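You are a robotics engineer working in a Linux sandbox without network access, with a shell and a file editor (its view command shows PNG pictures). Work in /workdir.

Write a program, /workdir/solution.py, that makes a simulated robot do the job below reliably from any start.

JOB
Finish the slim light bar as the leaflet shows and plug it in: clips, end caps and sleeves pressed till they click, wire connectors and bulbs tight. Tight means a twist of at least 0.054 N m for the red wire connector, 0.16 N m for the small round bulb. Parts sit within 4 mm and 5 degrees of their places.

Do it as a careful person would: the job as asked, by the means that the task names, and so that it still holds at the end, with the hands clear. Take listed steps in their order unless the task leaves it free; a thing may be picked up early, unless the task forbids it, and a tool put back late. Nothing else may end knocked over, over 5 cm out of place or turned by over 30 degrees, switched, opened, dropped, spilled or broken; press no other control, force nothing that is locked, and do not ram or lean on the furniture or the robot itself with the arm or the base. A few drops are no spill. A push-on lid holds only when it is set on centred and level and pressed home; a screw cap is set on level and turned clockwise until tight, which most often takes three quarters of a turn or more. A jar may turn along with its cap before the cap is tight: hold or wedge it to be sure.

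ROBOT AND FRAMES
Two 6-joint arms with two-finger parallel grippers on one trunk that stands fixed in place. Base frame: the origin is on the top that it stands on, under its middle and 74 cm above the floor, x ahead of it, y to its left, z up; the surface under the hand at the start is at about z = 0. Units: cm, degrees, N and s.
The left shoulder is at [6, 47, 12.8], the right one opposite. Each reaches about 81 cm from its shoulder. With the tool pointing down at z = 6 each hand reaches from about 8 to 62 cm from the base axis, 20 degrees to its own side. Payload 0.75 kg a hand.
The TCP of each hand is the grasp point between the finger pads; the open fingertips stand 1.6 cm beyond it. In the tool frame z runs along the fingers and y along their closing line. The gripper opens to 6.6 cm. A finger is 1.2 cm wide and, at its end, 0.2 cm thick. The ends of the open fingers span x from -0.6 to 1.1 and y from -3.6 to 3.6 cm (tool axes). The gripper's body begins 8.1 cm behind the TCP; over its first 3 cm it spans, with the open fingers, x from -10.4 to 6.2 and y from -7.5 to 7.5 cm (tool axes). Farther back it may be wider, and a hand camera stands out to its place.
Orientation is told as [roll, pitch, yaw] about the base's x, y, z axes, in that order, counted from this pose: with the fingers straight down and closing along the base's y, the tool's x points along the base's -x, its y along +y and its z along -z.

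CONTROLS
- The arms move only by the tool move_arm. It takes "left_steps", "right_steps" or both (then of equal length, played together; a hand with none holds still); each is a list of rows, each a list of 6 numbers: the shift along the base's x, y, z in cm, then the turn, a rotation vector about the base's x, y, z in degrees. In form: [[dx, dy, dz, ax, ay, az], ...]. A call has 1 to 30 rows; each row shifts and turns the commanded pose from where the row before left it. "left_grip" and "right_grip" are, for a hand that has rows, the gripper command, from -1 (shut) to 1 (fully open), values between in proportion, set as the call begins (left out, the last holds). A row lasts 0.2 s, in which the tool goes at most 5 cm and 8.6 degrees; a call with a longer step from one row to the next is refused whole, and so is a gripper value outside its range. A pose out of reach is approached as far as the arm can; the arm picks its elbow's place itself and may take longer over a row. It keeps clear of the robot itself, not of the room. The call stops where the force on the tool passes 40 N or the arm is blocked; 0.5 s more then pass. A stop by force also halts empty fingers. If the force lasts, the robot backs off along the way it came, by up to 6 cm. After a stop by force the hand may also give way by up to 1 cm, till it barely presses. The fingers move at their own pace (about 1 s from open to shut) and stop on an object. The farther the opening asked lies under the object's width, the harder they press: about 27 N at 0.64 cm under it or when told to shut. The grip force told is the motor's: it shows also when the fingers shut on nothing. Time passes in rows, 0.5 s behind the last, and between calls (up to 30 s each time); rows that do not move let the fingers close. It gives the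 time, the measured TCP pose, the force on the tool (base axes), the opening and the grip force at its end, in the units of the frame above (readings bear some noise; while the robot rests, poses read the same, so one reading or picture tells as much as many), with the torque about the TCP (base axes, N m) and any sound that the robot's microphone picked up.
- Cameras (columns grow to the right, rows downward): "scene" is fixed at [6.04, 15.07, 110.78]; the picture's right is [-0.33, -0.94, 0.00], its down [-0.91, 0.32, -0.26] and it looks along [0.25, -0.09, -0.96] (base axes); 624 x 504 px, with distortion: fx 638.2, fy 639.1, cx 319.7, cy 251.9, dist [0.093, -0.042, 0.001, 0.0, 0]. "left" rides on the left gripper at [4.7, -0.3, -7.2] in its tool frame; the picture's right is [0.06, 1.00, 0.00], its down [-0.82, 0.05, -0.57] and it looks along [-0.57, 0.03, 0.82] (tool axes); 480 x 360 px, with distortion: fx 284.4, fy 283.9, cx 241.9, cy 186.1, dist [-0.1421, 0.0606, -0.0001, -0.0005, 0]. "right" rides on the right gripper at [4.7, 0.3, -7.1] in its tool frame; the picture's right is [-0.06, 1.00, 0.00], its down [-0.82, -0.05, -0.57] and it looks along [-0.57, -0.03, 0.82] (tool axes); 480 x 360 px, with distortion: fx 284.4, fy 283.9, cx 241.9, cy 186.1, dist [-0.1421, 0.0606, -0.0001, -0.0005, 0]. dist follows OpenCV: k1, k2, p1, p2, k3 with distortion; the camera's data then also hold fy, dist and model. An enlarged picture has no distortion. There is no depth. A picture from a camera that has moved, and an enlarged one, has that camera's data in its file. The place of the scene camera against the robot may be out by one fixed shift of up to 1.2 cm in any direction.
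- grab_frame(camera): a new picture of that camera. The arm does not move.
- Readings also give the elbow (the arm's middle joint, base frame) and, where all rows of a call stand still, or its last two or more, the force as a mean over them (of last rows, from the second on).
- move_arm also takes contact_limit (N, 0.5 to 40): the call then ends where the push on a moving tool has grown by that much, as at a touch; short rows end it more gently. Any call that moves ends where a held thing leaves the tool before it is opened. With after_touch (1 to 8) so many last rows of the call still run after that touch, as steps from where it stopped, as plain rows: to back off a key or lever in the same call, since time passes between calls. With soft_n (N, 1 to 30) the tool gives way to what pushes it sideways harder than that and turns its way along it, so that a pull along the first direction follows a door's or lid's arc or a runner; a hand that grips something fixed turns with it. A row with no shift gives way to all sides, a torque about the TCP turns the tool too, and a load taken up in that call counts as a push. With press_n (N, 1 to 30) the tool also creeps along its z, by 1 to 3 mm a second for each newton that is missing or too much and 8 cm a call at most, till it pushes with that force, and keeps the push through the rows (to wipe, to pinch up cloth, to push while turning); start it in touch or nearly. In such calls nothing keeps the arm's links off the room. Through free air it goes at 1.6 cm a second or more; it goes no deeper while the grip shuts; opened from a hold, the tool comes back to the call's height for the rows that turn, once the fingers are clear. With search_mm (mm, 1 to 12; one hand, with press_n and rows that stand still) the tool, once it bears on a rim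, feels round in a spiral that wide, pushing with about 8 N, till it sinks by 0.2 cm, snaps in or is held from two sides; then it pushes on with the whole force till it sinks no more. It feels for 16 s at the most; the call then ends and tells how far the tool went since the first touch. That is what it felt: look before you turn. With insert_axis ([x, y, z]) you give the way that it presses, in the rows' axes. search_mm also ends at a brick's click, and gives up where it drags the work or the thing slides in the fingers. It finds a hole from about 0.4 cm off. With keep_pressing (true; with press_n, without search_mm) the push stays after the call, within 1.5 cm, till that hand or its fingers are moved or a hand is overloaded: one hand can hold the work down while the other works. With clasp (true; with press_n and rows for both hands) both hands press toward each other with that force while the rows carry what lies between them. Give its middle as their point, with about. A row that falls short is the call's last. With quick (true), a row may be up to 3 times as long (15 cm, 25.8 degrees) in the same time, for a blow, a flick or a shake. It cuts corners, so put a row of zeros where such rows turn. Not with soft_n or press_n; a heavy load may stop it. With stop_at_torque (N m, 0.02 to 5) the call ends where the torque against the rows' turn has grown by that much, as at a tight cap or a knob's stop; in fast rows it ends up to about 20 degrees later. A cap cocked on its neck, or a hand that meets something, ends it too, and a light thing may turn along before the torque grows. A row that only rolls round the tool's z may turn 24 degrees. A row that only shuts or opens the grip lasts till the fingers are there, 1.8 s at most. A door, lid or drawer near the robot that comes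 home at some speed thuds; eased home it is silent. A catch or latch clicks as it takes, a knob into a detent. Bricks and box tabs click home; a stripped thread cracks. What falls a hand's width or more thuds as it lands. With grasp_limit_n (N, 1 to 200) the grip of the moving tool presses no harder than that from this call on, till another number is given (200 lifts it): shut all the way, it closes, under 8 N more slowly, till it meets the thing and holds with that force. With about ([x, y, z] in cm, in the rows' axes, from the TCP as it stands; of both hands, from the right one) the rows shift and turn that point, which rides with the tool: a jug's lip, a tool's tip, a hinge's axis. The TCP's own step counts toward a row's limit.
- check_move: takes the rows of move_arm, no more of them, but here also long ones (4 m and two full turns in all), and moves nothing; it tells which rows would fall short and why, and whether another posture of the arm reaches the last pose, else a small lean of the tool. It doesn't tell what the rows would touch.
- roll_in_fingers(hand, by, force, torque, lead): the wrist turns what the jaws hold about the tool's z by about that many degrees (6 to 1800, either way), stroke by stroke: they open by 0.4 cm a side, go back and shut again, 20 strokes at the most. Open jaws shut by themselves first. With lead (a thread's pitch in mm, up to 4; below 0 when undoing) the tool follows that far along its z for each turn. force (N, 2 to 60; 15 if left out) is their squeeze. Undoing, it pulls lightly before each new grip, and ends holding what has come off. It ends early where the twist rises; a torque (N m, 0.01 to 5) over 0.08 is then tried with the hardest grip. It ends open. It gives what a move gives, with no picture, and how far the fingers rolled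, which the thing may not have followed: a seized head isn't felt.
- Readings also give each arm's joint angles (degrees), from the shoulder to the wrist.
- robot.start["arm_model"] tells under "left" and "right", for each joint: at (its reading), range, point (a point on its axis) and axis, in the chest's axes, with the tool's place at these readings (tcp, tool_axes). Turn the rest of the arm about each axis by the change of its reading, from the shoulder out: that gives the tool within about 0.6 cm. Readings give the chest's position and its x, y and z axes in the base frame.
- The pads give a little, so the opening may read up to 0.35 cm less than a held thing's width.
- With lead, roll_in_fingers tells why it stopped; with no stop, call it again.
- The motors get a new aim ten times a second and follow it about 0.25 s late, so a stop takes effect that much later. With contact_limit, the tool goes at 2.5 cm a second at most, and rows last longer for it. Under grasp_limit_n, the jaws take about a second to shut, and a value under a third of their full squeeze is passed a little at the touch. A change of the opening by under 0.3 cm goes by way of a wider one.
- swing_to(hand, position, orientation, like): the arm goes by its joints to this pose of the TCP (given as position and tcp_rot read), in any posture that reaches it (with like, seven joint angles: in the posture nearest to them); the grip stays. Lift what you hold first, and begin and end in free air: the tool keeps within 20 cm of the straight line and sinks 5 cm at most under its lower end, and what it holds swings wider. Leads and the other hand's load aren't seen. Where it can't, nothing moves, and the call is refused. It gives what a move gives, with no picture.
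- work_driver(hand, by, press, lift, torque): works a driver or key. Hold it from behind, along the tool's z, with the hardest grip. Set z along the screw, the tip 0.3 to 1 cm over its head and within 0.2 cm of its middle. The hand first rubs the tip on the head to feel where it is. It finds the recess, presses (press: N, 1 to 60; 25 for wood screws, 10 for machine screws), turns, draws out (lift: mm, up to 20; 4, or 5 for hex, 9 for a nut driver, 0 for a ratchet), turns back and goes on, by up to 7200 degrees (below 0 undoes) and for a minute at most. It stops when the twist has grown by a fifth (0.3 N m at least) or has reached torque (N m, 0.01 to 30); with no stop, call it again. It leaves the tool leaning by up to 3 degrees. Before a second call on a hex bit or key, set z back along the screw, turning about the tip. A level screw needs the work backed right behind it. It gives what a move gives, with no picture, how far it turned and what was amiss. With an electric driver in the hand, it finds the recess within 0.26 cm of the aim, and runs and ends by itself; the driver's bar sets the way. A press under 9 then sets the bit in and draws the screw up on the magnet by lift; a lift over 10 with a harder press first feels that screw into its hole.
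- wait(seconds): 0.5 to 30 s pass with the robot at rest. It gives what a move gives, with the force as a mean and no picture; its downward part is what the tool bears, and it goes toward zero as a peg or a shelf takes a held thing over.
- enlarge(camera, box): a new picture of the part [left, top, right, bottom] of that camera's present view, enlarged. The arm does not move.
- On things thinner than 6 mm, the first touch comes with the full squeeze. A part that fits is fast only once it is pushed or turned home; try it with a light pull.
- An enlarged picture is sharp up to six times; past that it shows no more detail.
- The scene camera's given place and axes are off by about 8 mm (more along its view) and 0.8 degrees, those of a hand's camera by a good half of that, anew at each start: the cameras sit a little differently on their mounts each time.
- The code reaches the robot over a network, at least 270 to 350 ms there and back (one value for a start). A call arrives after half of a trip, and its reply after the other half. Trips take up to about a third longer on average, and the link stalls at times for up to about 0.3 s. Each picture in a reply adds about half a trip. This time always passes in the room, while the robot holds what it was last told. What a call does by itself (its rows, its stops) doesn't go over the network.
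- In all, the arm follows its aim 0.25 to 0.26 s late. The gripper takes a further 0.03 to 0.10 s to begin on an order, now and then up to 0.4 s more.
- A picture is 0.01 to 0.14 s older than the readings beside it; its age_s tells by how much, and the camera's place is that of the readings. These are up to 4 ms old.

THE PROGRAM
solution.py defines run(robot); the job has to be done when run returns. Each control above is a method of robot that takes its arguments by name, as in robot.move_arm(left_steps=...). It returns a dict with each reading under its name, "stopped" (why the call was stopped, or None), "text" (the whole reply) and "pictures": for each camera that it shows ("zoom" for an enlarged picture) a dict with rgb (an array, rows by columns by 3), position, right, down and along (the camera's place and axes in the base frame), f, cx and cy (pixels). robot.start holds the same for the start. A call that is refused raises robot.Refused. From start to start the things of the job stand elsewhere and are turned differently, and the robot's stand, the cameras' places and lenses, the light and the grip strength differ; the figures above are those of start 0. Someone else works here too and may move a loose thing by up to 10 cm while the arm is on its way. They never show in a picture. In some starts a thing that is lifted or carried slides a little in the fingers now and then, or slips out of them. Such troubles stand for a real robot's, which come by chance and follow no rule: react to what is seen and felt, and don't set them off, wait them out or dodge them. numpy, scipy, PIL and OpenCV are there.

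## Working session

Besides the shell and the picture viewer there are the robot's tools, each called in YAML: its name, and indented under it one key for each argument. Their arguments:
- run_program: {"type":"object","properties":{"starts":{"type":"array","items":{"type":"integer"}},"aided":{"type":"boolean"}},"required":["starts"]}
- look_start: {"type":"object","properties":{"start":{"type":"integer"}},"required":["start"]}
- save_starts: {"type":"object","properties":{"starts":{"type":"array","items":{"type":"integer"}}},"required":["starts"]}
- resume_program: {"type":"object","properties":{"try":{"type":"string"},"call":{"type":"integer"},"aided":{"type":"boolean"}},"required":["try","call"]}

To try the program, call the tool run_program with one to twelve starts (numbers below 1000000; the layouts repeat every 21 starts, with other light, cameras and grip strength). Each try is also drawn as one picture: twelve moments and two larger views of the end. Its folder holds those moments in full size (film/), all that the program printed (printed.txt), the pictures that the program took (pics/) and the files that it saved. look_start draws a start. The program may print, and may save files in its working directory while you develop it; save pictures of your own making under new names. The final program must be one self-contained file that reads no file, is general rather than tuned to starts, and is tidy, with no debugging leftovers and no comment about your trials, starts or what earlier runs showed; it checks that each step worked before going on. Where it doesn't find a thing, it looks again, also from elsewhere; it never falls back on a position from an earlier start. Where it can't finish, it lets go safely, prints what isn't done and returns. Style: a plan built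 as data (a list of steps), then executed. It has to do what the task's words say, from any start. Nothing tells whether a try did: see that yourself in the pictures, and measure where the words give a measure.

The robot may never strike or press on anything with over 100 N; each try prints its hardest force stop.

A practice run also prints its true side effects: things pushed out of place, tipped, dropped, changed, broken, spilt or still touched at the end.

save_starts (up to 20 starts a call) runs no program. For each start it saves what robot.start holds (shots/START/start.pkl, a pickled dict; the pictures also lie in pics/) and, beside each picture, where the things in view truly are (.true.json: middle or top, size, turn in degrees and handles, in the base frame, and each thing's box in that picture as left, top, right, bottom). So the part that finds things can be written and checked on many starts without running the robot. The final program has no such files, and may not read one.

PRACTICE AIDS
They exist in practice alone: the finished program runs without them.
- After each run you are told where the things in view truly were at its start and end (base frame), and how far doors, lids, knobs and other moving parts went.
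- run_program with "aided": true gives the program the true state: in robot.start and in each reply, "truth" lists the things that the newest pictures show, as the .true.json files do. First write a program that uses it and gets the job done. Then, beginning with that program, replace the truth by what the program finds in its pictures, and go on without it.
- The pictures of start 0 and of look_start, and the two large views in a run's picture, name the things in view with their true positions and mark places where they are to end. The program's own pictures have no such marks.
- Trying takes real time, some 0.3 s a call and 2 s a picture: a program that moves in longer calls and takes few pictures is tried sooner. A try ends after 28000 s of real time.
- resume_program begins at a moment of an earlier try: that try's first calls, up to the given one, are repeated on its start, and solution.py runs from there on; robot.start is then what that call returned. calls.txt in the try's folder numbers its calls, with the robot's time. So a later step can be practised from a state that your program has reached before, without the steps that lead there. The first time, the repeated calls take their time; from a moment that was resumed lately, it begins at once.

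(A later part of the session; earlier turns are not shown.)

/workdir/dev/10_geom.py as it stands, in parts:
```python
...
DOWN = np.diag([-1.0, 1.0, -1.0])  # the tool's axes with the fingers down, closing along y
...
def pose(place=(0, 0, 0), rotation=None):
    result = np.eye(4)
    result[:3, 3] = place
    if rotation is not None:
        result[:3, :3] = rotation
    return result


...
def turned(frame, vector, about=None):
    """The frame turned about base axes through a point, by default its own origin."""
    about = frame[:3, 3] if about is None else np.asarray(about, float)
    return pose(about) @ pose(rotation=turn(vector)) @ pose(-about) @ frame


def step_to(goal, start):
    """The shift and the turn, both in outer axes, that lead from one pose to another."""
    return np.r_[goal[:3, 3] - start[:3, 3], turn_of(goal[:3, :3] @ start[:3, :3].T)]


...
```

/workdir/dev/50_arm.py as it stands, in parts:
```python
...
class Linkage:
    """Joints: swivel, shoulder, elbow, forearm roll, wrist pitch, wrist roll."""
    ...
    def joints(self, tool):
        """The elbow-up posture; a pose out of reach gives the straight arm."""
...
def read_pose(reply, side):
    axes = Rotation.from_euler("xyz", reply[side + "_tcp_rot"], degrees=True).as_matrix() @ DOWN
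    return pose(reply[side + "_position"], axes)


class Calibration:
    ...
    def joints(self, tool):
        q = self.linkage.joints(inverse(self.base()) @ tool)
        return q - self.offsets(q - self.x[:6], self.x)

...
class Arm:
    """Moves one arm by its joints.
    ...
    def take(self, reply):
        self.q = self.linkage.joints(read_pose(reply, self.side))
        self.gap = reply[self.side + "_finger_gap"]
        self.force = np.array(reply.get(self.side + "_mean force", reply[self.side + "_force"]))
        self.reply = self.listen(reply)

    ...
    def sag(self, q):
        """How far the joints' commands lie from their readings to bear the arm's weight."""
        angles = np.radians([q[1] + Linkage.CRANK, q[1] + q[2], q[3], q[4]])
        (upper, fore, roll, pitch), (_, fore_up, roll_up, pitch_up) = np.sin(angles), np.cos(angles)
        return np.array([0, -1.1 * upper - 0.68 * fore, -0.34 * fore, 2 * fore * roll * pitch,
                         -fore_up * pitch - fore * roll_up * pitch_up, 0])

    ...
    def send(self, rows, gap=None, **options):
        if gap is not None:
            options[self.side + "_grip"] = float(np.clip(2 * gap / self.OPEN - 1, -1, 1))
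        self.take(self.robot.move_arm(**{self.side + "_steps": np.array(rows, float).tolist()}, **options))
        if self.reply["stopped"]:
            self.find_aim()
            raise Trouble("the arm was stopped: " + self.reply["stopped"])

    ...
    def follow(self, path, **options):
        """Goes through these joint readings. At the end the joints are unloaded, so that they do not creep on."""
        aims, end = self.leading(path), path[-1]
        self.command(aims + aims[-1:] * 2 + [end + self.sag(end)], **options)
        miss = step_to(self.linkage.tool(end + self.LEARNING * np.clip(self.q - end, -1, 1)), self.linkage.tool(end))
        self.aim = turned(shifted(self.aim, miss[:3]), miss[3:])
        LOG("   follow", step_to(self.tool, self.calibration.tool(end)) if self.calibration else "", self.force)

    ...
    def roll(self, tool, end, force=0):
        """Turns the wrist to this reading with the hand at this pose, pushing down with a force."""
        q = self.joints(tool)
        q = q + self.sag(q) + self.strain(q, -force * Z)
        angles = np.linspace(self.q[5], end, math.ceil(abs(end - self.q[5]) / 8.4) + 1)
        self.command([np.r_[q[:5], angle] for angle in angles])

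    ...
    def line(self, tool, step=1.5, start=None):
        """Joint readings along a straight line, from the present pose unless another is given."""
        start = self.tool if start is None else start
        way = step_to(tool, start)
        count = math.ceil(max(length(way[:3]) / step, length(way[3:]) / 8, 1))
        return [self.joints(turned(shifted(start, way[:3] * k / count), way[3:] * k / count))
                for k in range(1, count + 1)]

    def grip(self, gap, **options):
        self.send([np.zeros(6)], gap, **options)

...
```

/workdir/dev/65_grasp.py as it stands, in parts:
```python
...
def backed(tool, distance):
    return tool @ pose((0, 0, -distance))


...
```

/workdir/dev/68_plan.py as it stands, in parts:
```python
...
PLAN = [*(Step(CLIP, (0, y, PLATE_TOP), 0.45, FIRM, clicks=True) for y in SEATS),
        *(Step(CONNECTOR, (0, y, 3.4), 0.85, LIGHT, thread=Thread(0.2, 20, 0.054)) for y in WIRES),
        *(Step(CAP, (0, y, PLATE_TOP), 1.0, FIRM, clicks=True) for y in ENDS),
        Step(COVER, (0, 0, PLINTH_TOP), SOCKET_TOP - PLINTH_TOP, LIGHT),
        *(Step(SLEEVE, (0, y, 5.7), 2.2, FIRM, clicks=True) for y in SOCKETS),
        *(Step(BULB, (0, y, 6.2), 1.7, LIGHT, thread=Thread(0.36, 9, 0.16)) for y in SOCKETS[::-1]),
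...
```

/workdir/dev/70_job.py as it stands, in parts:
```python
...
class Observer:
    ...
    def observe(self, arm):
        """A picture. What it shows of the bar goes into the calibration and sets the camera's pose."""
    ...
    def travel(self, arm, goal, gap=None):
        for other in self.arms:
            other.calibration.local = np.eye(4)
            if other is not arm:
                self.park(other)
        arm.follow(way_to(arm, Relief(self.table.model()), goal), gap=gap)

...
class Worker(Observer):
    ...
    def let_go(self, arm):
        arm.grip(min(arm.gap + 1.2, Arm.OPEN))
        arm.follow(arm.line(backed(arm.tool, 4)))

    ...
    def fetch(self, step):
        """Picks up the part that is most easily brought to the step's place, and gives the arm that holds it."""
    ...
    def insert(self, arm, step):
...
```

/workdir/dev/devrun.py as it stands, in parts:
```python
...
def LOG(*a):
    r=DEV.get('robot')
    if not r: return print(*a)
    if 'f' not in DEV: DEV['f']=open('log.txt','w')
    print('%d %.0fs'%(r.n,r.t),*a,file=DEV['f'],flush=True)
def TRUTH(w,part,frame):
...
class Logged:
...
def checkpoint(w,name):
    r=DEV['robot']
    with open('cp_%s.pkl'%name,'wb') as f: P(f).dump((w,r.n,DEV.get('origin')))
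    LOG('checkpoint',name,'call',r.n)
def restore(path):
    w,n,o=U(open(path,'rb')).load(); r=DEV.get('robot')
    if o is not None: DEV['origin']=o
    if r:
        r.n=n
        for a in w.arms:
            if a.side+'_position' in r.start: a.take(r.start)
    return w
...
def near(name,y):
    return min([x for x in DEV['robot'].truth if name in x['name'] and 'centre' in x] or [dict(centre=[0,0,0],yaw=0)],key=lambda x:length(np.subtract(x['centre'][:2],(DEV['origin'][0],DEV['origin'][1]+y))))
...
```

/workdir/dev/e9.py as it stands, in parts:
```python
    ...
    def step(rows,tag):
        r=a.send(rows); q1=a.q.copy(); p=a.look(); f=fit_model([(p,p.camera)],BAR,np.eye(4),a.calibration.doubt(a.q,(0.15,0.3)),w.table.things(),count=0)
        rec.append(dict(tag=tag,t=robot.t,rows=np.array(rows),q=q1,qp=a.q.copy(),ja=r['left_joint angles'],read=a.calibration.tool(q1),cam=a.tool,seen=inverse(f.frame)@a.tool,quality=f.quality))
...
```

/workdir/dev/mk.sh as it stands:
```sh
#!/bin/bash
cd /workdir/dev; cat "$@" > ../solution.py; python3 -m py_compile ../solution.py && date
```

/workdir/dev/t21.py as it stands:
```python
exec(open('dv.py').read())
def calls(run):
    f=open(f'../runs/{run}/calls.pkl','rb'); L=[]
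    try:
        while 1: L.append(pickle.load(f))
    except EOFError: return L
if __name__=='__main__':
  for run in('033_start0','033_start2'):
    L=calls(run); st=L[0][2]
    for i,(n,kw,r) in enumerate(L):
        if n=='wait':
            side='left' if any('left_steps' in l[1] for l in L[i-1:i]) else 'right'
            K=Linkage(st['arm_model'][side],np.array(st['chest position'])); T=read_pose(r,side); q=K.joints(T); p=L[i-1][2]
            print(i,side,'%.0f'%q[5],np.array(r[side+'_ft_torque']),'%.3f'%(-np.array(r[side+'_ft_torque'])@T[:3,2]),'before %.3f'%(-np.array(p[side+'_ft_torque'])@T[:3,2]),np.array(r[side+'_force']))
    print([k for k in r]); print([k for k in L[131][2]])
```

```bash
cd /workdir/dev; grep -l -i "twist\|roll" e*.py; cat e13.py e14.py | head -150
```

```text
e12.py
e13.py
e8.py
def run(robot):
    robot=Logged(robot); w=restore('/workdir/runs/021_start0/cp_conn.pkl'); arm=w.arms[0]
    tool=pose((0,WIRES[0],9),DOWN); q=arm.joints(tool); q[5]=-100; arm.follow(eased(arm.q,q,arm.linkage))
    LOG('rest',np.array([arm.roll(tool,-100,-100) for k in range(10)]))
    LOG('wait',np.array([robot.wait(seconds=2)['left_ft_torque'][2] for k in range(6)]))
    for rep in range(2):
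        LOG('fwd',np.array([arm.roll(tool,a,a+8) for a in range(-100,100,8)]))
        arm.roll(tool,100,-100)
    for lim in (0.03,0.045,0.06,0.08):
        arm.roll(tool,arm.q[5],-150); out=[]
        while arm.q[5]<120 and len(out)<8:
            ax=arm.linkage.tool(arm.q)[:3,2]; q=arm.joints(tool); q=q+arm.sag(q)
            try: arm.command([np.r_[q[:5],a] for a in np.arange(arm.q[5],150,8.3)][:29],stop_at_torque=lim)
            except Trouble: pass
            out.append(round(arm.q[5]))
        LOG(lim,out,say(arm.reply))
def run(robot):
    robot=Logged(robot); w=restore('/workdir/runs/028_start0/cp_sleeve.pkl')
    goal=pose(OUTLET-1.6*Z)
    plan=w.fetch(PLUG,goal,2.6); arm=plan.arm
    w.poise(arm,plan.end,2.0); arm.clicked=False; LOG('poised',step_to(arm.held,plan.end),arm.q); checkpoint(w,'plug')
    for f in (1,4,8,14):
        arm.push(plan.end@inverse(arm.hold),f); LOG('push',f,step_to(arm.held,plan.end),arm.force,arm.clicked)
        w.feel(arm,w.observe(arm),(0.3,0.04,0.3,1,6,1)); LOG('felt',step_to(arm.held,plan.end))
        if abs(step_to(arm.held,plan.end)[4])>8: break
    LOG(near('plug',OUTLET[1]))
```

```bash
cd /workdir/dev; cat > t22.py <<'E'
exec(open('t21.py').read().split("if __name__")[0])
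for run in('033_start0','033_start2'):
    L=calls(run); st=L[0][2]
    for i,(n,kw,r) in enumerate(L):
        if n=='wait':
            side='left' if any('left_steps' in l[1] for l in L[i-1:i]) else 'right'
            K=Linkage(st['arm_model'][side],np.array(st['chest position'])); T=read_pose(r,side); q=K.joints(T); p=L[i-1][2]
            qa=K.joints(read_pose(p,side))
            aim=None
            print(i,side,'%.2f %.2f'%(qa[5],q[5]),np.array(r[side+'_ft_torque']),'%.3f'%(-np.array(r[side+'_ft_torque'])@T[:3,2]),'before %.3f'%(-np.array(p[side+'_ft_torque'])@T[:3,2]),np.array(r[side+'_force']),np.array(p[side+'_force']), r[side+'_grasp_force'])
print([k for k in r])
E
python3 t22.py | head -90
```

```text
129 left -110.47 -110.46 [0.24 0.11 0.03] 0.034 before 0.004 [ 7.1 -8.7  1.1] [  8.6 -11.2   1.4] 0.0
132 left -77.58 -77.46 [-0.05 -0.19  0.06] 0.057 before 0.036 [-1.   1.9  5.6] [-2.8  0.9  5.7] 16.3
134 left -44.59 -44.39 [0.19 0.04 0.01] 0.013 before 0.073 [ 2.3 -4.1  8.2] [ 3.7 -4.5  8.7] 16.0
136 left -11.57 -11.47 [-0.2  -0.22  0.  ] -0.005 before -0.004 [-1.9  2.1  6.5] [-3.1  2.3  4.2] 16.0
138 left 21.30 21.50 [-0.18 -0.15  0.05] 0.046 before 0.058 [-2.5  5.   5.1] [-3.7  4.6  4.8] 16.4
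140 left 53.88 54.18 [0.23 0.2  0.04] 0.045 before 0.064 [ 4.1 -2.8  9.7] [ 0.6 -0.3  6.5] 15.8
142 left 86.95 87.05 [-0.01  0.03  0.08] 0.080 before 0.044 [ 0.8 -0.4  7.7] [ 2.4 -1.4  6.9] 15.9
144 left 119.61 119.72 [-0.05  0.    0.08] 0.079 before -0.007 [1.5 0.4 7.2] [ 0.4 -1.1  6.1] 16.3
149 left -110.03 -109.85 [ 0.07 -0.02  0.03] 0.031 before 0.009 [ 0.2  0.4 -0.9] [-1.9  1.7 -1.9] 0.1
152 left -77.08 -76.88 [ 0.04 -0.03 -0.01] -0.010 before 0.006 [-1.  -0.3  8.2] [-1.9  0.8  8.8] 16.4
154 left -44.12 -44.02 [-0.15 -0.21 -0.03] -0.034 before 0.035 [-4.8  5.1  7.8] [-4.8  5.7  7. ] 16.0
156 left -11.10 -10.89 [-0.17 -0.15  0.07] 0.066 before 0.064 [-4.7  5.8  8.3] [-8.1  8.8  5.5] 16.4
158 left 21.67 21.97 [-0.15 -0.22  0.  ] -0.004 before 0.082 [-4.7  4.8  7.8] [0.  1.9 9.3] 16.5
160 left 54.63 54.89 [-0.27 -0.16  0.06] 0.055 before 0.052 [-4.1  6.6  6.5] [-5.5  6.9  6.2] 16.2
162 left 87.66 87.86 [0.07 0.09 0.08] 0.082 before 0.093 [ 2.1 -2.1  8.4] [ 2.9 -2.5  9.3] 16.3
164 left 120.69 120.82 [0.13 0.12 0.08] 0.082 before 0.034 [ 2.1 -2.5 10.1] [ 2.7 -2.4  8.8] 16.8
169 left -110.49 -110.22 [-0.12 -0.14  0.01] 0.007 before 0.054 [-3.3  3.4 -3.3] [-0.8  1.3 -1.8] 0.0
172 left -77.45 -77.05 [-0.02 -0.02 -0.01] -0.011 before 0.034 [-5.   5.4  5.9] [-9.7 11.5  3.4] 15.5
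174 left -44.26 -44.09 [-0.02  0.13  0.04] 0.041 before 0.083 [-1.9  0.5  9.1] [-0.6  0.6  9.3] 16.2
176 left -11.18 -11.06 [-0.23 -0.19  0.03] 0.024 before 0.054 [-6.4  7.5  5.5] [-8.5  9.8  3. ] 15.3
178 left 21.74 22.02 [-0.21 -0.14  0.07] 0.065 before 0.074 [-5.9  7.3  5.5] [-8.9 11.2  4.2] 15.5
180 left 54.43 54.70 [-0.25 -0.1   0.06] 0.055 before 0.090 [-2.9  4.7  6.5] [-1.8  2.2  7.4] 15.5
182 left 87.40 87.41 [-0.27 -0.12  0.08] 0.076 before 0.040 [-4.3  5.1  6.2] [-5.4  5.4  5. ] 15.5
184 left 119.57 120.32 [ 0.38  0.1  -0.01] -0.004 before 0.094 [ 4.1 -4.6 11.3] [ 2.4 -2.9 10.6] 15.9
189 left -110.17 -110.11 [-0.01 -0.12 -0.02] -0.022 before 0.048 [ 1.4 -2.  -0.9] [ 1.2 -2.3 -2.8] 0.0
192 left -77.47 -77.06 [-0.17 -0.21  0.03] 0.026 before 0.035 [-4.6  3.5  7.6] [-3.3  3.6  6.3] 16.5
194 left -44.71 -44.16 [-0.06 -0.03  0.12] 0.119 before 0.212 [-2.9  2.1  6.2] [ 1.3 -2.2  9.1] 17.0
265 right -110.85 -110.72 [-0.2   0.27  0.  ] 0.012 before 0.003 [ 2.4  3.9 -0.5] [ 2.1  3.7 -0.8] 0.0
268 right -78.07 -77.57 [-0.17  0.21 -0.03] -0.021 before 0.028 [-0.5 -0.6  5.6] [-2.4 -2.4  5.1] 16.2
270 right -44.76 -44.67 [ 0.1  -0.06  0.05] 0.047 before 0.023 [-0.1 -1.4  7.6] [-2.2 -3.1  5.6] 16.6
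272 right -12.08 -11.80 [ 0.22 -0.21  0.11] 0.100 before 0.039 [-1.3 -2.6  6.7] [-2.4 -4.4  4.6] 16.0
121 left -109.97 -109.87 [0.18 0.05 0.02] 0.010 before 0.017 [ 2.6 -3.   0.4] [-2.7  2.7 -1.8] 0.1
124 left -77.42 -77.04 [0.15 0.29 0.06] 0.039 before 0.089 [ 1.1 -3.1  8.7] [-1.8  1.9  7.6] 18.8
126 left -44.07 -43.87 [-0.3  -0.22  0.  ] 0.022 before 0.037 [-6.1  7.9  5.7] [-7.   9.5  3.8] 18.8
128 left -11.28 -11.08 [-0.04  0.09  0.03] 0.027 before 0.082 [0.2 0.8 8.1] [ 0.5 -0.5  8.3] 19.4
130 left 21.57 21.75 [-0.31 -0.2   0.03] 0.053 before 0.090 [-7.3 10.5  4.1] [-7.1 10.4  4.4] 19.3
132 left 54.28 54.28 [-0.03  0.1   0.12] 0.115 before 0.068 [ 2.8 -1.3  7.8] [ 2.  -2.   8.3] 19.4
183 right -110.25 -109.93 [ 0.2  -0.14  0.06] 0.043 before -0.007 [ 3.2  2.4 -1. ] [7.6 7.1 0.2] 0.1
186 right -77.28 -77.07 [-0.18  0.06  0.02] 0.032 before 0.015 [3.4 2.6 9.9] [ 4.   4.1 10. ] 17.4
188 right -44.47 -44.07 [-0.22  0.31 -0.04] -0.016 before -0.017 [0.8 0.2 8.8] [-0.7 -0.8  8.9] 17.6
190 right -11.26 -10.97 [-0.24  0.2   0.05] 0.071 before 0.040 [1.6 1.8 5.9] [0.4 0.9 8.7] 17.3
192 right 22.02 22.23 [-0.12  0.13 -0.01] 0.002 before 0.014 [4.  4.2 9.9] [ 5.7  5.1 10.4] 17.5
194 right 54.83 55.12 [ 0.08 -0.14  0.04] 0.030 before 0.017 [-0.2 -0.6  7. ] [0.1 0.2 6.2] 17.2
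196 right 88.03 88.33 [ 0.37 -0.17  0.01] -0.018 before 0.018 [-1.4 -2.   6. ] [-1.2 -0.9  4.7] 17.6
198 right 120.80 120.76 [-0.06  0.01  0.05] 0.054 before 0.049 [1.7 2.2 8.7] [3.3 3.  7.7] 17.7
203 right -110.10 -110.08 [-0.03 -0.05  0.08] 0.080 before 0.032 [ 0.4  1.4 -1.6] [ 1.1  1.9 -1.1] 0.1
206 right -77.58 -77.38 [-0.16  0.11  0.06] 0.072 before 0.018 [2.9 3.5 9.1] [2.7 3.8 8.3] 18.7
208 right -44.50 -44.30 [ 0.08  0.03 -0.05] -0.053 before -0.025 [ 0.1 -0.8  8.8] [2.1 1.9 7.7] 18.2
210 right -11.59 -11.40 [ 0.05 -0.12  0.07] 0.062 before 0.036 [-0.5 -2.5  7.9] [-1.5 -1.9  7.1] 18.9
212 right 21.61 22.07 [ 0.01  0.1  -0.06] -0.057 before -0.022 [0.4 1.6 8.1] [ 3.5  2.6 10.2] 18.6
214 right 54.98 55.39 [0.15 0.01 0.06] 0.051 before 0.027 [ 0.1 -0.4  7.2] [1.6 0.6 8.8] 18.8
216 right 88.28 88.49 [ 0.31 -0.26  0.08] 0.052 before 0.037 [-2.3 -2.8  5.9] [-1.4 -3.1  4.7] 18.7
218 right 121.45 121.75 [ 0.2  -0.05  0.03] 0.016 before -0.047 [0.6 0.1 7.4] [0.  1.2 6.9] 18.3
223 right -110.34 -110.17 [-0.07  0.17  0.  ] 0.010 before 0.009 [ 2.6  2.3 -1.3] [ 2.7  2.2 -1. ] 0.0
226 right -77.10 -76.60 [-0.14  0.37 -0.03] -0.009 before -0.012 [ 2.3  1.7 10.4] [ 1.2  1.6 11.7] 18.9
228 right -44.17 -43.62 [-0.07  0.2  -0.06] -0.049 before 0.050 [ 3.   2.9 10.8] [2.4 1.9 8.9] 18.5
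230 right -10.60 -10.40 [-0.08  0.27 -0.09] -0.075 before -0.027 [4.  2.3 9.7] [ 4.9  4.7 10.4] 18.6
232 right 22.75 23.05 [ 0.07  0.14 -0.03] -0.029 before 0.011 [0.  0.4 8.5] [1.2 1.  7.5] 18.7
234 right 56.19 56.29 [ 0.29 -0.16  0.02] -0.004 before 0.019 [-4.5 -4.4  6.4] [-1.5 -3.1  5.7] 18.6
236 right 89.30 89.50 [ 0.4  -0.23  0.01] -0.022 before 0.009 [-4.9 -6.3  2.7] [-5.2 -6.7  2. ] 18.3
238 right 122.31 122.37 [ 0.18 -0.29  0.08] 0.058 before 0.048 [-3.3 -3.8  6.8] [-4.9 -3.8  4.8] 18.5
243 right -110.44 -110.35 [-0.21  0.26 -0.01] 0.012 before -0.057 [3.5 4.1 0.7] [4.4 5.8 0.5] 0.1
246 right -77.84 -77.53 [-0.05  0.18  0.03] 0.039 before 0.100 [3.  1.7 8. ] [1.7 0.6 7.1] 18.4
248 right -45.18 -44.87 [0.07 0.1  0.08] 0.080 before 0.073 [1.6 0.7 8.8] [1.5 0.6 7. ] 20.7
250 right -12.83 -12.61 [0.15 0.05 0.13] 0.124 before 0.148 [-2.1 -1.8  5.6] [-2.  -3.2  6.9] 19.9
['stopped', 't', 'left_position', 'left_tcp_rot', 'left_force', 'left_ft_torque', 'left_finger_gap', 'left_grasp_force', 'left_joint angles', 'left_elbow', 'right_position', 'right_tcp_rot', 'right_force', 'right_ft_torque', 'right_finger_gap', 'right_grasp_force', 'right_joint angles', 'right_elbow', "right joints allow a turn about the tool's z of", 'chest position', 'chest axes', 'stops so far', 'truth']
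```

```bash
cd /workdir/dev; grep -E "STEP|END|survey" ../runs/033_start0/log.txt ../runs/033_start2/log.txt | cut -c1-120; cat > t23.py <<'E'
exec(open('t21.py').read().split("if __name__")[0])
import collections
for run in('033_start0',):
    L=calls(run); T=collections.Counter(); N=collections.Counter(); t=0; rows=0
    for i,(n,kw,r) in enumerate(L[1:362]):
        if 't' in r:
            T[n]+=r['t']-t; t=r['t']
        N[n]+=1
        rows+=max(len(kw.get('left_steps',[])),len(kw.get('right_steps',[])))
    print(T,N,rows*0.2)
    for i,(n,kw,r) in list(enumerate(L))[28:135]:
        print(i,n,r.get('t'),max(len(kw.get('left_steps',[])),len(kw.get('right_steps',[]))),[k for k in kw if 'steps' not in k], end=' | ')
E
python3 t23.py; nproc; cat ../runs/026_start0/log.txt 2>/dev/null | head -5; grep -l "wait" ../runs/*/log.txt ../runs/*/printed.txt
```

```text
../runs/033_start0/log.txt:27 68s survey 
../runs/033_start0/log.txt:27 68s STEP 0 clip [0.   0.   2.33] real 100
../runs/033_start0/log.txt:53 152s STEP 1 clip [  0.   -21.21   2.33] real 202
../runs/033_start0/log.txt:97 257s STEP 2 connector [ 0.  11.5  3.4] real 344
../runs/033_start0/log.txt:196 495s STEP 3 connector [  0.  -11.5   3.4] real 728
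../runs/033_start0/log.txt:274 653s STEP 4 end cap [ 0.   24.15  2.33] real 1002
../runs/033_start0/log.txt:299 706s STEP 5 end cap [  0.   -24.15   2.33] real 1083
../runs/033_start0/log.txt:324 758s STEP 6 cover [0.   0.   2.09] real 1164
../runs/033_start0/log.txt:361 828s STEP 7 sleeve [ 0.   17.25  5.7 ] real 1271
../runs/033_start0/log.txt:408 942s STEP 8 sleeve [0.   5.75 5.7 ] real 1431
../runs/033_start0/log.txt:439 1007s STEP 9 sleeve [ 0.   -5.75  5.7 ] real 1532
../runs/033_start0/log.txt:1017 2134s END real 3105
../runs/033_start2/log.txt:27 68s survey 
../runs/033_start2/log.txt:27 68s STEP 0 clip [0.   0.   2.33] real 109
../runs/033_start2/log.txt:47 142s STEP 1 clip [  0.   -21.21   2.33] real 195
../runs/033_start2/log.txt:89 237s STEP 2 connector [ 0.  11.5  3.4] real 335
../runs/033_start2/log.txt:134 337s STEP 3 connector [  0.  -11.5   3.4] real 489
../runs/033_start2/log.txt:252 620s STEP 4 end cap [ 0.   24.15  2.33] real 940
../runs/033_start2/log.txt:279 681s STEP 5 end cap [  0.   -24.15   2.33] real 1032
../runs/033_start2/log.txt:304 734s STEP 6 cover [0.   0.   2.09] real 1115
../runs/033_start2/log.txt:339 798s STEP 7 sleeve [ 0.   17.25  5.7 ] real 1219
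../runs/033_start2/log.txt:399 917s STEP 8 sleeve [0.   5.75 5.7 ] real 1446
../runs/033_start2/log.txt:1117 2446s END real 3506
Counter({'move_arm': 737.9999999999999, 'wait': 90.00000000000011}) Counter({'move_arm': 221, 'grab_frame': 109, 'wait': 31}) 389.0
28 move_arm 105.0 30 ['left_grip'] | 29 move_arm 107.1 6 ['left_grip'] | 30 grab_frame None 0 ['camera'] | 31 move_arm 110.6 9 [] | 32 grab_frame None 0 ['camera'] | 33 move_arm 113.8 7 ['left_grip'] | 34 move_arm 116.0 7 [] | 35 move_arm 117.5 1 ['grasp_limit_n', 'left_grip'] | 36 move_arm 119.6 6 [] | 37 grab_frame None 0 ['camera'] | 38 move_arm 127.5 30 [] | 39 move_arm 129.4 5 [] | 40 grab_frame None 0 ['camera'] | 41 move_arm 132.4 7 [] | 42 grab_frame None 0 ['camera'] | 43 move_arm 135.3 6 [] | 44 grab_frame None 0 ['camera'] | 45 move_arm 138.6 8 [] | 46 grab_frame None 0 ['camera'] | 47 move_arm 141.6 6 [] | 48 grab_frame None 0 ['camera'] | 49 move_arm 144.6 7 [] | 50 grab_frame None 0 ['camera'] | 51 move_arm 148.1 8 [] | 52 move_arm 149.7 1 ['left_grip'] | 53 move_arm 152.0 7 [] | 54 move_arm 159.8 30 ['left_grip'] | 55 move_arm 163.9 16 ['left_grip'] | 56 grab_frame None 0 ['camera'] | 57 move_arm 167.4 9 [] | 58 grab_frame None 0 ['camera'] | 59 move_arm 170.6 7 ['left_grip'] | 60 move_arm 173.1 8 [] | 61 move_arm 174.6 1 ['grasp_limit_n', 'left_grip'] | 62 move_arm 176.8 7 [] | 63 grab_frame None 0 ['camera'] | 64 move_arm 184.1 26 [] | 65 grab_frame None 0 ['camera'] | 66 move_arm 187.2 7 [] | 67 grab_frame None 0 ['camera'] | 68 move_arm 190.1 6 [] | 69 grab_frame None 0 ['camera'] | 70 move_arm 193.4 8 [] | 71 move_arm 195.1 1 ['left_grip'] | 72 move_arm 197.4 7 [] | 73 move_arm 204.6 30 [] | 74 move_arm 205.7 1 [] | 75 move_arm 211.0 22 ['right_grip'] | 76 grab_frame None 0 ['camera'] | 77 move_arm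 214.8 9 [] | 78 grab_frame None 0 ['camera'] | 79 move_arm 217.9 7 ['right_grip'] | 80 move_arm 220.3 7 [] | 81 move_arm 221.6 1 ['grasp_limit_n', 'right_grip'] | 82 move_arm 223.9 7 [] | 83 grab_frame None 0 ['camera'] | 84 move_arm 231.8 30 [] | 85 move_arm 236.5 19 [] | 86 grab_frame None 0 ['camera'] | 87 move_arm 239.6 7 [] | 88 grab_frame None 0 ['camera'] | 89 move_arm 242.5 6 [] | 90 grab_frame None 0 ['camera'] | 91 move_arm 245.8 8 [] | 92 grab_frame None 0 ['camera'] | 93 move_arm 248.8 6 [] | 94 grab_frame None 0 ['camera'] | 95 move_arm 251.9 7 [] | 96 move_arm 254.1 1 ['right_grip'] | 97 move_arm 256.6 7 [] | 98 move_arm 264.6 30 [] | 99 move_arm 268.5 15 ['left_grip'] | 100 grab_frame None 0 ['camera'] | 101 move_arm 271.9 8 [] | 102 grab_frame None 0 ['camera'] | 103 move_arm 275.2 7 ['left_grip'] | 104 move_arm 278.2 10 [] | 105 move_arm 279.4 1 ['grasp_limit_n', 'left_grip'] | 106 move_arm 281.7 7 [] | 107 grab_frame None 0 ['camera'] | 108 move_arm 287.8 21 [] | 109 grab_frame None 0 ['camera'] | 110 move_arm 290.9 7 [] | 111 grab_frame None 0 ['camera'] | 112 move_arm 293.9 6 [] | 113 grab_frame None 0 ['camera'] | 114 move_arm 297.1 8 [] | 115 grab_frame None 0 ['camera'] | 116 move_arm 300.4 8 [] | 117 grab_frame None 0 ['camera'] | 118 move_arm 303.2 6 [] | 119 grab_frame None 0 ['camera'] | 120 move_arm 305.3 1 ['left_grip'] | 121 move_arm 307.6 7 [] | 122 move_arm 314.6 30 ['left_grip'] | 123 move_arm 316.4 5 ['left_grip'] | 124 grab_frame None 0 ['camera'] | 125 move_arm 319.6 8 [] | 126 grab_frame None 0 ['camera'] | 127 move_arm 323.3 10 [] | 128 move_arm 324.8 3 [] | 129 wait 327.7 0 ['seconds'] | 130 move_arm 329.7 1 ['grasp_limit_n', 'left_grip'] | 131 move_arm 331.7 5 [] | 132 wait 334.6 0 ['seconds'] | 133 move_arm 336.5 5 [] | 134 wait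 339.5 0 ['seconds'] | 2
129 298s    follow [ 0.1  -0.05  0.06  0.07  0.05 -0.03] [ 0.2  0.4 -0.5]
139 312s rest [-0.03 -0.01 -0.02  0.03 -0.04 -0.02 -0.03  0.   -0.02 -0.03]
145 330s wait [ 0.01 -0.01 -0.02  0.01  0.    0.  ]
170 372s fwd [ 0.04  0.03 -0.02  0.03  0.01 -0.01  0.03 -0.    0.01  0.03  0.07  0.    0.09  0.04 -0.    0.   -0.03  0.    0.06  0.    0.01 -0.04 -0.02  0.01  0.  ]
196 421s fwd [ 0.02  0.1   0.04  0.06  0.01  0.11  0.06  0.09  0.06  0.05  0.03  0.04  0.05  0.02  0.03  0.08  0.06 -0.    0.02  0.01  0.02  0.03  0.01  0.02 -0.02]
../runs/026_start0/log.txt
```

```bash
cd /workdir/dev; cat > e17.py <<'E'
def run(robot):
    robot=Logged(robot); w=restore('/workdir/runs/033_start0/cp_2.pkl'); step=PLAN[2]
    part=w.insert(w.fetch(step),step); checkpoint(w,'in')
    STROKE=150
    thread, (_, touch, width, depth) = step.thread, step.kind.grips[0]
    opening = min(width + 1, Arm.OPEN); arm=w.arms[0]
    def grasp_pose(arm, angle):
        tool = pose(step.place + touch + (depth - thread.pitch * min(angle / 360, 2)) * Z, DOWN)
        return turned(tool, Z * (arm.joints(tool)[5] + STROKE))
    w.travel(arm, backed(grasp_pose(arm, 0), 4.5), opening); w.observe(arm)
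    arm.follow(arm.line(backed(grasp_pose(arm, 0), 2.8), 0.5)); w.observe(arm)
    def tq(): return -np.array(arm.reply[arm.side + "_ft_torque"]) @ arm.linkage.tool(arm.q)[:3, 2]
    def series():
        a=arm.linkage.joints(arm.aim)[5]; T=[tq()]; Q=[a-arm.q[5]]
        for k in range(6):
            arm.take(robot.wait(seconds=0.5)); T.append(tq()); Q.append(a-arm.q[5])
        return '%s mean %.3f lag %s'%(np.array(T),np.mean(T),np.array(Q))
    angle=0
    for stroke in range(5):
        tool=grasp_pose(arm,angle)
        if angle:
            arm.grip(opening)
            q=arm.joints(tool); q=q+arm.sag(q); rows=[]
            for a in np.linspace(arm.q[5],-STROKE,math.ceil(abs(STROKE+arm.q[5])/24)+1)[1:]:
                aim=arm.linkage.tool(np.r_[q[:5],a]); rows.append(step_to(aim,arm.aim)); arm.aim=aim
            arm.send(rows,quick=True); LOG('back',step_to(arm.tool,tool))
        arm.follow(arm.line(tool,0.5))
        arm.grip(0,grasp_limit_n=20 if stroke<4 else 200)
        LOG("grip", arm.gap, arm.reply[arm.side + "_grasp_force"], step_to(arm.tool, tool), TRUTH(w, part, part.frame))
        while arm.q[5]<STROKE-10 and (stroke<3 or arm.q[5]<-STROKE+85):
            before=arm.q[5]; by=min(max(640-angle,30),STROKE-before)
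            arm.roll(grasp_pose(arm,angle+by),before+by,7); angle+=arm.q[5]-before
            LOG('angle %d'%angle,series(),arm.gap,step_to(arm.tool,tool)[:3])
            if angle>860 and stroke==2: break
        w.observe(arm); LOG(near('connector',11.5))
    w.let_go(arm)
E
./mk.sh [0-9]*.py devrun.py e17.py
```

```text
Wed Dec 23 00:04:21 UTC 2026
```

resume_program:
  try: "033_start0"
  call: 97
  aided: true

```text
start 0: the program ran to its end; ended at 564 s after 177 calls; force stops 0; side effects: none; picture: runs/034_start0/film.png
truly, at the start (base frame, cm): brass cover middle [22.2, 0.8, 2.2], turned 91.0 degrees; yellow cord clip middle [18.5, 34.2, 1.0], turned 158.0 degrees; red wire connector middle [15.9, 13.4, 1.2], turned -175.0 degrees; black end cap middle [42.7, 33.4, 2.7], turned 101.0 degrees; yellow cord clip middle [30.3, 26.0, 1.9], turned -90.0 degrees; red wire connector middle [29.8, 23.0, 2.1], turned 94.0 degrees; brass sleeve middle [48.2, -7.4, 2.0], turned -109.0 degrees; small round bulb middle [43.3, 40.5, 4.0], turned -109.0 degrees; brass sleeve middle [45.8, -15.2, 2.0], turned -90.0 degrees; small round bulb middle [48.0, 23.2, 4.9], turned -160.0 degrees; brass sleeve middle [45.8, -23.5, 2.0], turned -90.0 degrees; small round bulb middle [46.7, 14.3, 4.9], turned 106.0 degrees; brass sleeve middle [45.8, -31.8, 2.0], turned -90.0 degrees; small round bulb middle [49.2, 5.2, 4.9], turned -11.0 degrees; light bar plug middle [23.6, -32.9, 1.7], turned 180.0 degrees; light bar kit board middle [36.3, -3.5, 1.2], turned -90.0 degrees
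truly, at the end (base frame, cm): brass cover middle [22.2, 0.8, 2.2], turned 91.0 degrees; yellow cord clip middle [35.8, -1.3, 3.3], turned -90.0 degrees; red wire connector middle [15.9, 13.4, 1.2], turned -175.0 degrees; black end cap middle [42.7, 33.5, 2.7], turned 101.0 degrees; yellow cord clip middle [35.8, -22.5, 3.3], turned 90.0 degrees; red wire connector middle [35.8, 10.2, 4.2], turned 38.0 degrees; black end cap middle [50.4, -37.5, 2.7], turned 65.0 degrees; brass sleeve middle [48.2, -7.3, 2.0], turned -109.0 degrees; small round bulb middle [43.3, 40.5, 4.0], turned -109.0 degrees; brass sleeve middle [45.8, -15.1, 2.0], turned -90.0 degrees; small round bulb middle [48.0, 23.3, 4.9], turned -160.0 degrees; brass sleeve middle [45.8, -23.4, 2.0], turned -90.0 degrees; small round bulb middle [46.7, 14.4, 4.9], turned 106.0 degrees; brass sleeve middle [45.8, -31.7, 2.0], turned -90.0 degrees; small round bulb middle [49.2, 5.3, 4.9], turned -11.0 degrees; light bar plug middle [23.6, -32.9, 1.7], turned 180.0 degrees
```

```bash
cd /workdir/dev; grep -E "angle|grip |back|>>|connector" ../runs/034_start0/log.txt | cut -c1-260
```

```text
97 0s route connector [-6.   24.48  2.01] L0(0)
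130 330s grip 1.32 17.4 [ 0.02 -0.09 -0.12  0.    0.   -0.22] true-est [0. 0. 0.] yaw 56.0/-60.0 tilt 0.0/0.0
138 348s angle 299 [0.01 0.   0.05 0.03 0.06 0.03 0.05] mean 0.034 lag [0.45 0.05 0.05 0.04 0.04 0.05 0.05] 1.32 [ 0.03 -0.   -0.3 ]
139 348s {'name': 'red wire connector', 'centre': [35.8, 10.0, 4.5], 'size': [1.4, 1.4, 2.4], 'yaw': 118.0, 'tilt': 0, 'foot_top_z': [3.3, 5.7]}
141 354s back [-0.02  0.04 -0.07  0.16  0.2  -0.78]
143 358s grip 1.25 16.4 [ 0.02  0.07  0.05 -0.11 -0.05  0.01] true-est [ 0.   0.  -0.1] yaw 120.0/-60.0 tilt 0.0/0.0
151 375s angle 598 [0.05 0.02 0.04 0.04 0.02 0.06 0.03] mean 0.040 lag [0.49 0.2  0.2  0.24 0.24 0.24 0.24] 1.25 [-0.02  0.03 -0.16]
152 375s {'name': 'red wire connector', 'centre': [35.8, 10.0, 4.3], 'size': [1.4, 1.4, 2.4], 'yaw': -178.0, 'tilt': 0, 'foot_top_z': [3.1, 5.5]}
154 381s back [-0.01  0.01  0.19  0.01  0.02 -0.94]
156 384s grip 1.3 18.1 [ 0.05  0.09 -0.2   0.3   0.05 -0.15] true-est [ 0.   0.  -0.3] yaw -177.0/-60.0 tilt 0.0/0.0
163 395s angle 639 [0.06 0.08 0.07 0.07 0.04 0.06 0.03] mean 0.062 lag [0.07 0.05 0.05 0.02 0.03 0.03 0.03] 1.3 [ 0.08  0.09 -0.23]
170 405s angle 669 [0.   0.04 0.05 0.05 0.03 0.   0.07] mean 0.038 lag [0.06 0.15 0.16 0.16 0.16 0.17 0.07] 1.3 [ 0.09  0.08 -0.24]
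177 415s angle 699 [0.02 0.08 0.01 0.05 0.07 0.06 0.05] mean 0.052 lag [ 0.28 -0.02 -0.02 -0.02 -0.02  0.04 -0.02] 1.3 [ 0.08  0.04 -0.27]
184 426s angle 729 [0.06 0.1  0.06 0.14 0.11 0.14 0.12] mean 0.102 lag [0.48 0.47 0.47 0.47 0.47 0.47 0.48] 1.3 [ 0.05  0.02 -0.29]
191 436s angle 759 [0.08 0.1  0.05 0.04 0.04 0.03 0.04] mean 0.059 lag [0.11 0.1  0.   0.02 0.02 0.02 0.02] 1.29 [ 0.01  0.04 -0.28]
198 446s angle 787 [0.18 0.16 0.18 0.18 0.16 0.11 0.13] mean 0.154 lag [1.01 0.73 0.73 0.73 0.73 0.73 0.73] 1.31 [-0.    0.06 -0.37]
205 457s angle 817 [0.16 0.09 0.07 0.05 0.04 0.05 0.08] mean 0.079 lag [0.87 0.57 0.5  0.5  0.42 0.42 0.44] 1.22 [ 0.03  0.1  -0.39]
212 468s angle 846 [ 0.09  0.03  0.01 -0.04 -0.    0.06 -0.05] mean 0.013 lag [0.6  0.39 0.29 0.19 0.28 0.28 0.18] 1.2 [ 0.3   0.23 -0.34]
219 478s angle 875 [0.19 0.11 0.08 0.05 0.02 0.04 0.03] mean 0.073 lag [0.67 0.62 0.53 0.53 0.43 0.43 0.43] 0.95 [ 0.64  0.08 -0.33]
220 478s {'name': 'red wire connector', 'centre': [35.6, 10.1, 4.2], 'size': [1.4, 1.4, 2.4], 'yaw': 39.0, 'tilt': 0, 'foot_top_z': [3.0, 5.4]}
222 484s back [ 0.01 -0.07 -0.25  0.17  0.33 -0.87]
224 488s grip 1.25 15.7 [ 0.02 -0.1  -0.   -0.12  0.18 -0.07] true-est [-0.1  0.1 -0.4] yaw 39.0/-60.0 tilt 0.0/0.0
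231 498s angle 905 [0.12 0.09 0.07 0.05 0.06 0.09 0.03] mean 0.073 lag [ 0.42  0.03  0.09 -0.01 -0.01 -0.01 -0.09] 1.15 [-0.2  -0.38 -0.02]
238 509s angle 934 [ 0.11  0.07  0.03  0.05  0.05 -0.    0.04] mean 0.049 lag [0.5  0.19 0.18 0.18 0.08 0.1  0.1 ] 0.83 [-0.63 -0.44 -0.05]
245 519s angle 964 [0.23 0.17 0.14 0.14 0.1  0.07 0.08] mean 0.133 lag [0.81 0.31 0.21 0.21 0.16 0.07 0.08] 0.39 [-0.99 -0.12 -0.1 ]
246 519s {'name': 'red wire connector', 'centre': [35.8, 10.1, 4.2], 'size': [1.4, 1.4, 2.4], 'yaw': 38.0, 'tilt': 2, 'foot_top_z': [3.0, 5.4]}
248 524s back [-0.14  0.16 -0.06  0.23  0.3  -0.96]
250 527s grip 1.19 27.2 [ 0.03 -0.05  0.11 -0.13 -0.07 -0.06] true-est [-0.1  0.2 -0.4] yaw 38.0/-60.0 tilt 0.0/0.0
257 537s angle 993 [ 0.1   0.06  0.07 -0.05  0.04  0.05  0.07] mean 0.050 lag [0.96 0.47 0.27 0.33 0.17 0.18 0.19] 1.13 [-0.2  -0.36  0.09]
264 547s angle 1022 [ 0.07  0.06  0.01 -0.01  0.    0.04 -0.  ] mean 0.024 lag [0.45 0.35 0.25 0.15 0.15 0.15 0.15] 0.78 [-0.6  -0.41  0.07]
271 558s angle 1051 [0.16 0.12 0.15 0.11 0.11 0.1  0.09] mean 0.121 lag [0.86 0.32 0.32 0.3  0.26 0.23 0.22] 0.02 [-1.18 -0.19  0.  ]
272 558s {'name': 'red wire connector', 'centre': [35.9, 10.2, 4.2], 'size': [1.4, 1.4, 2.4], 'yaw': 39.0, 'tilt': 2, 'foot_top_z': [3.0, 5.4]}
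```

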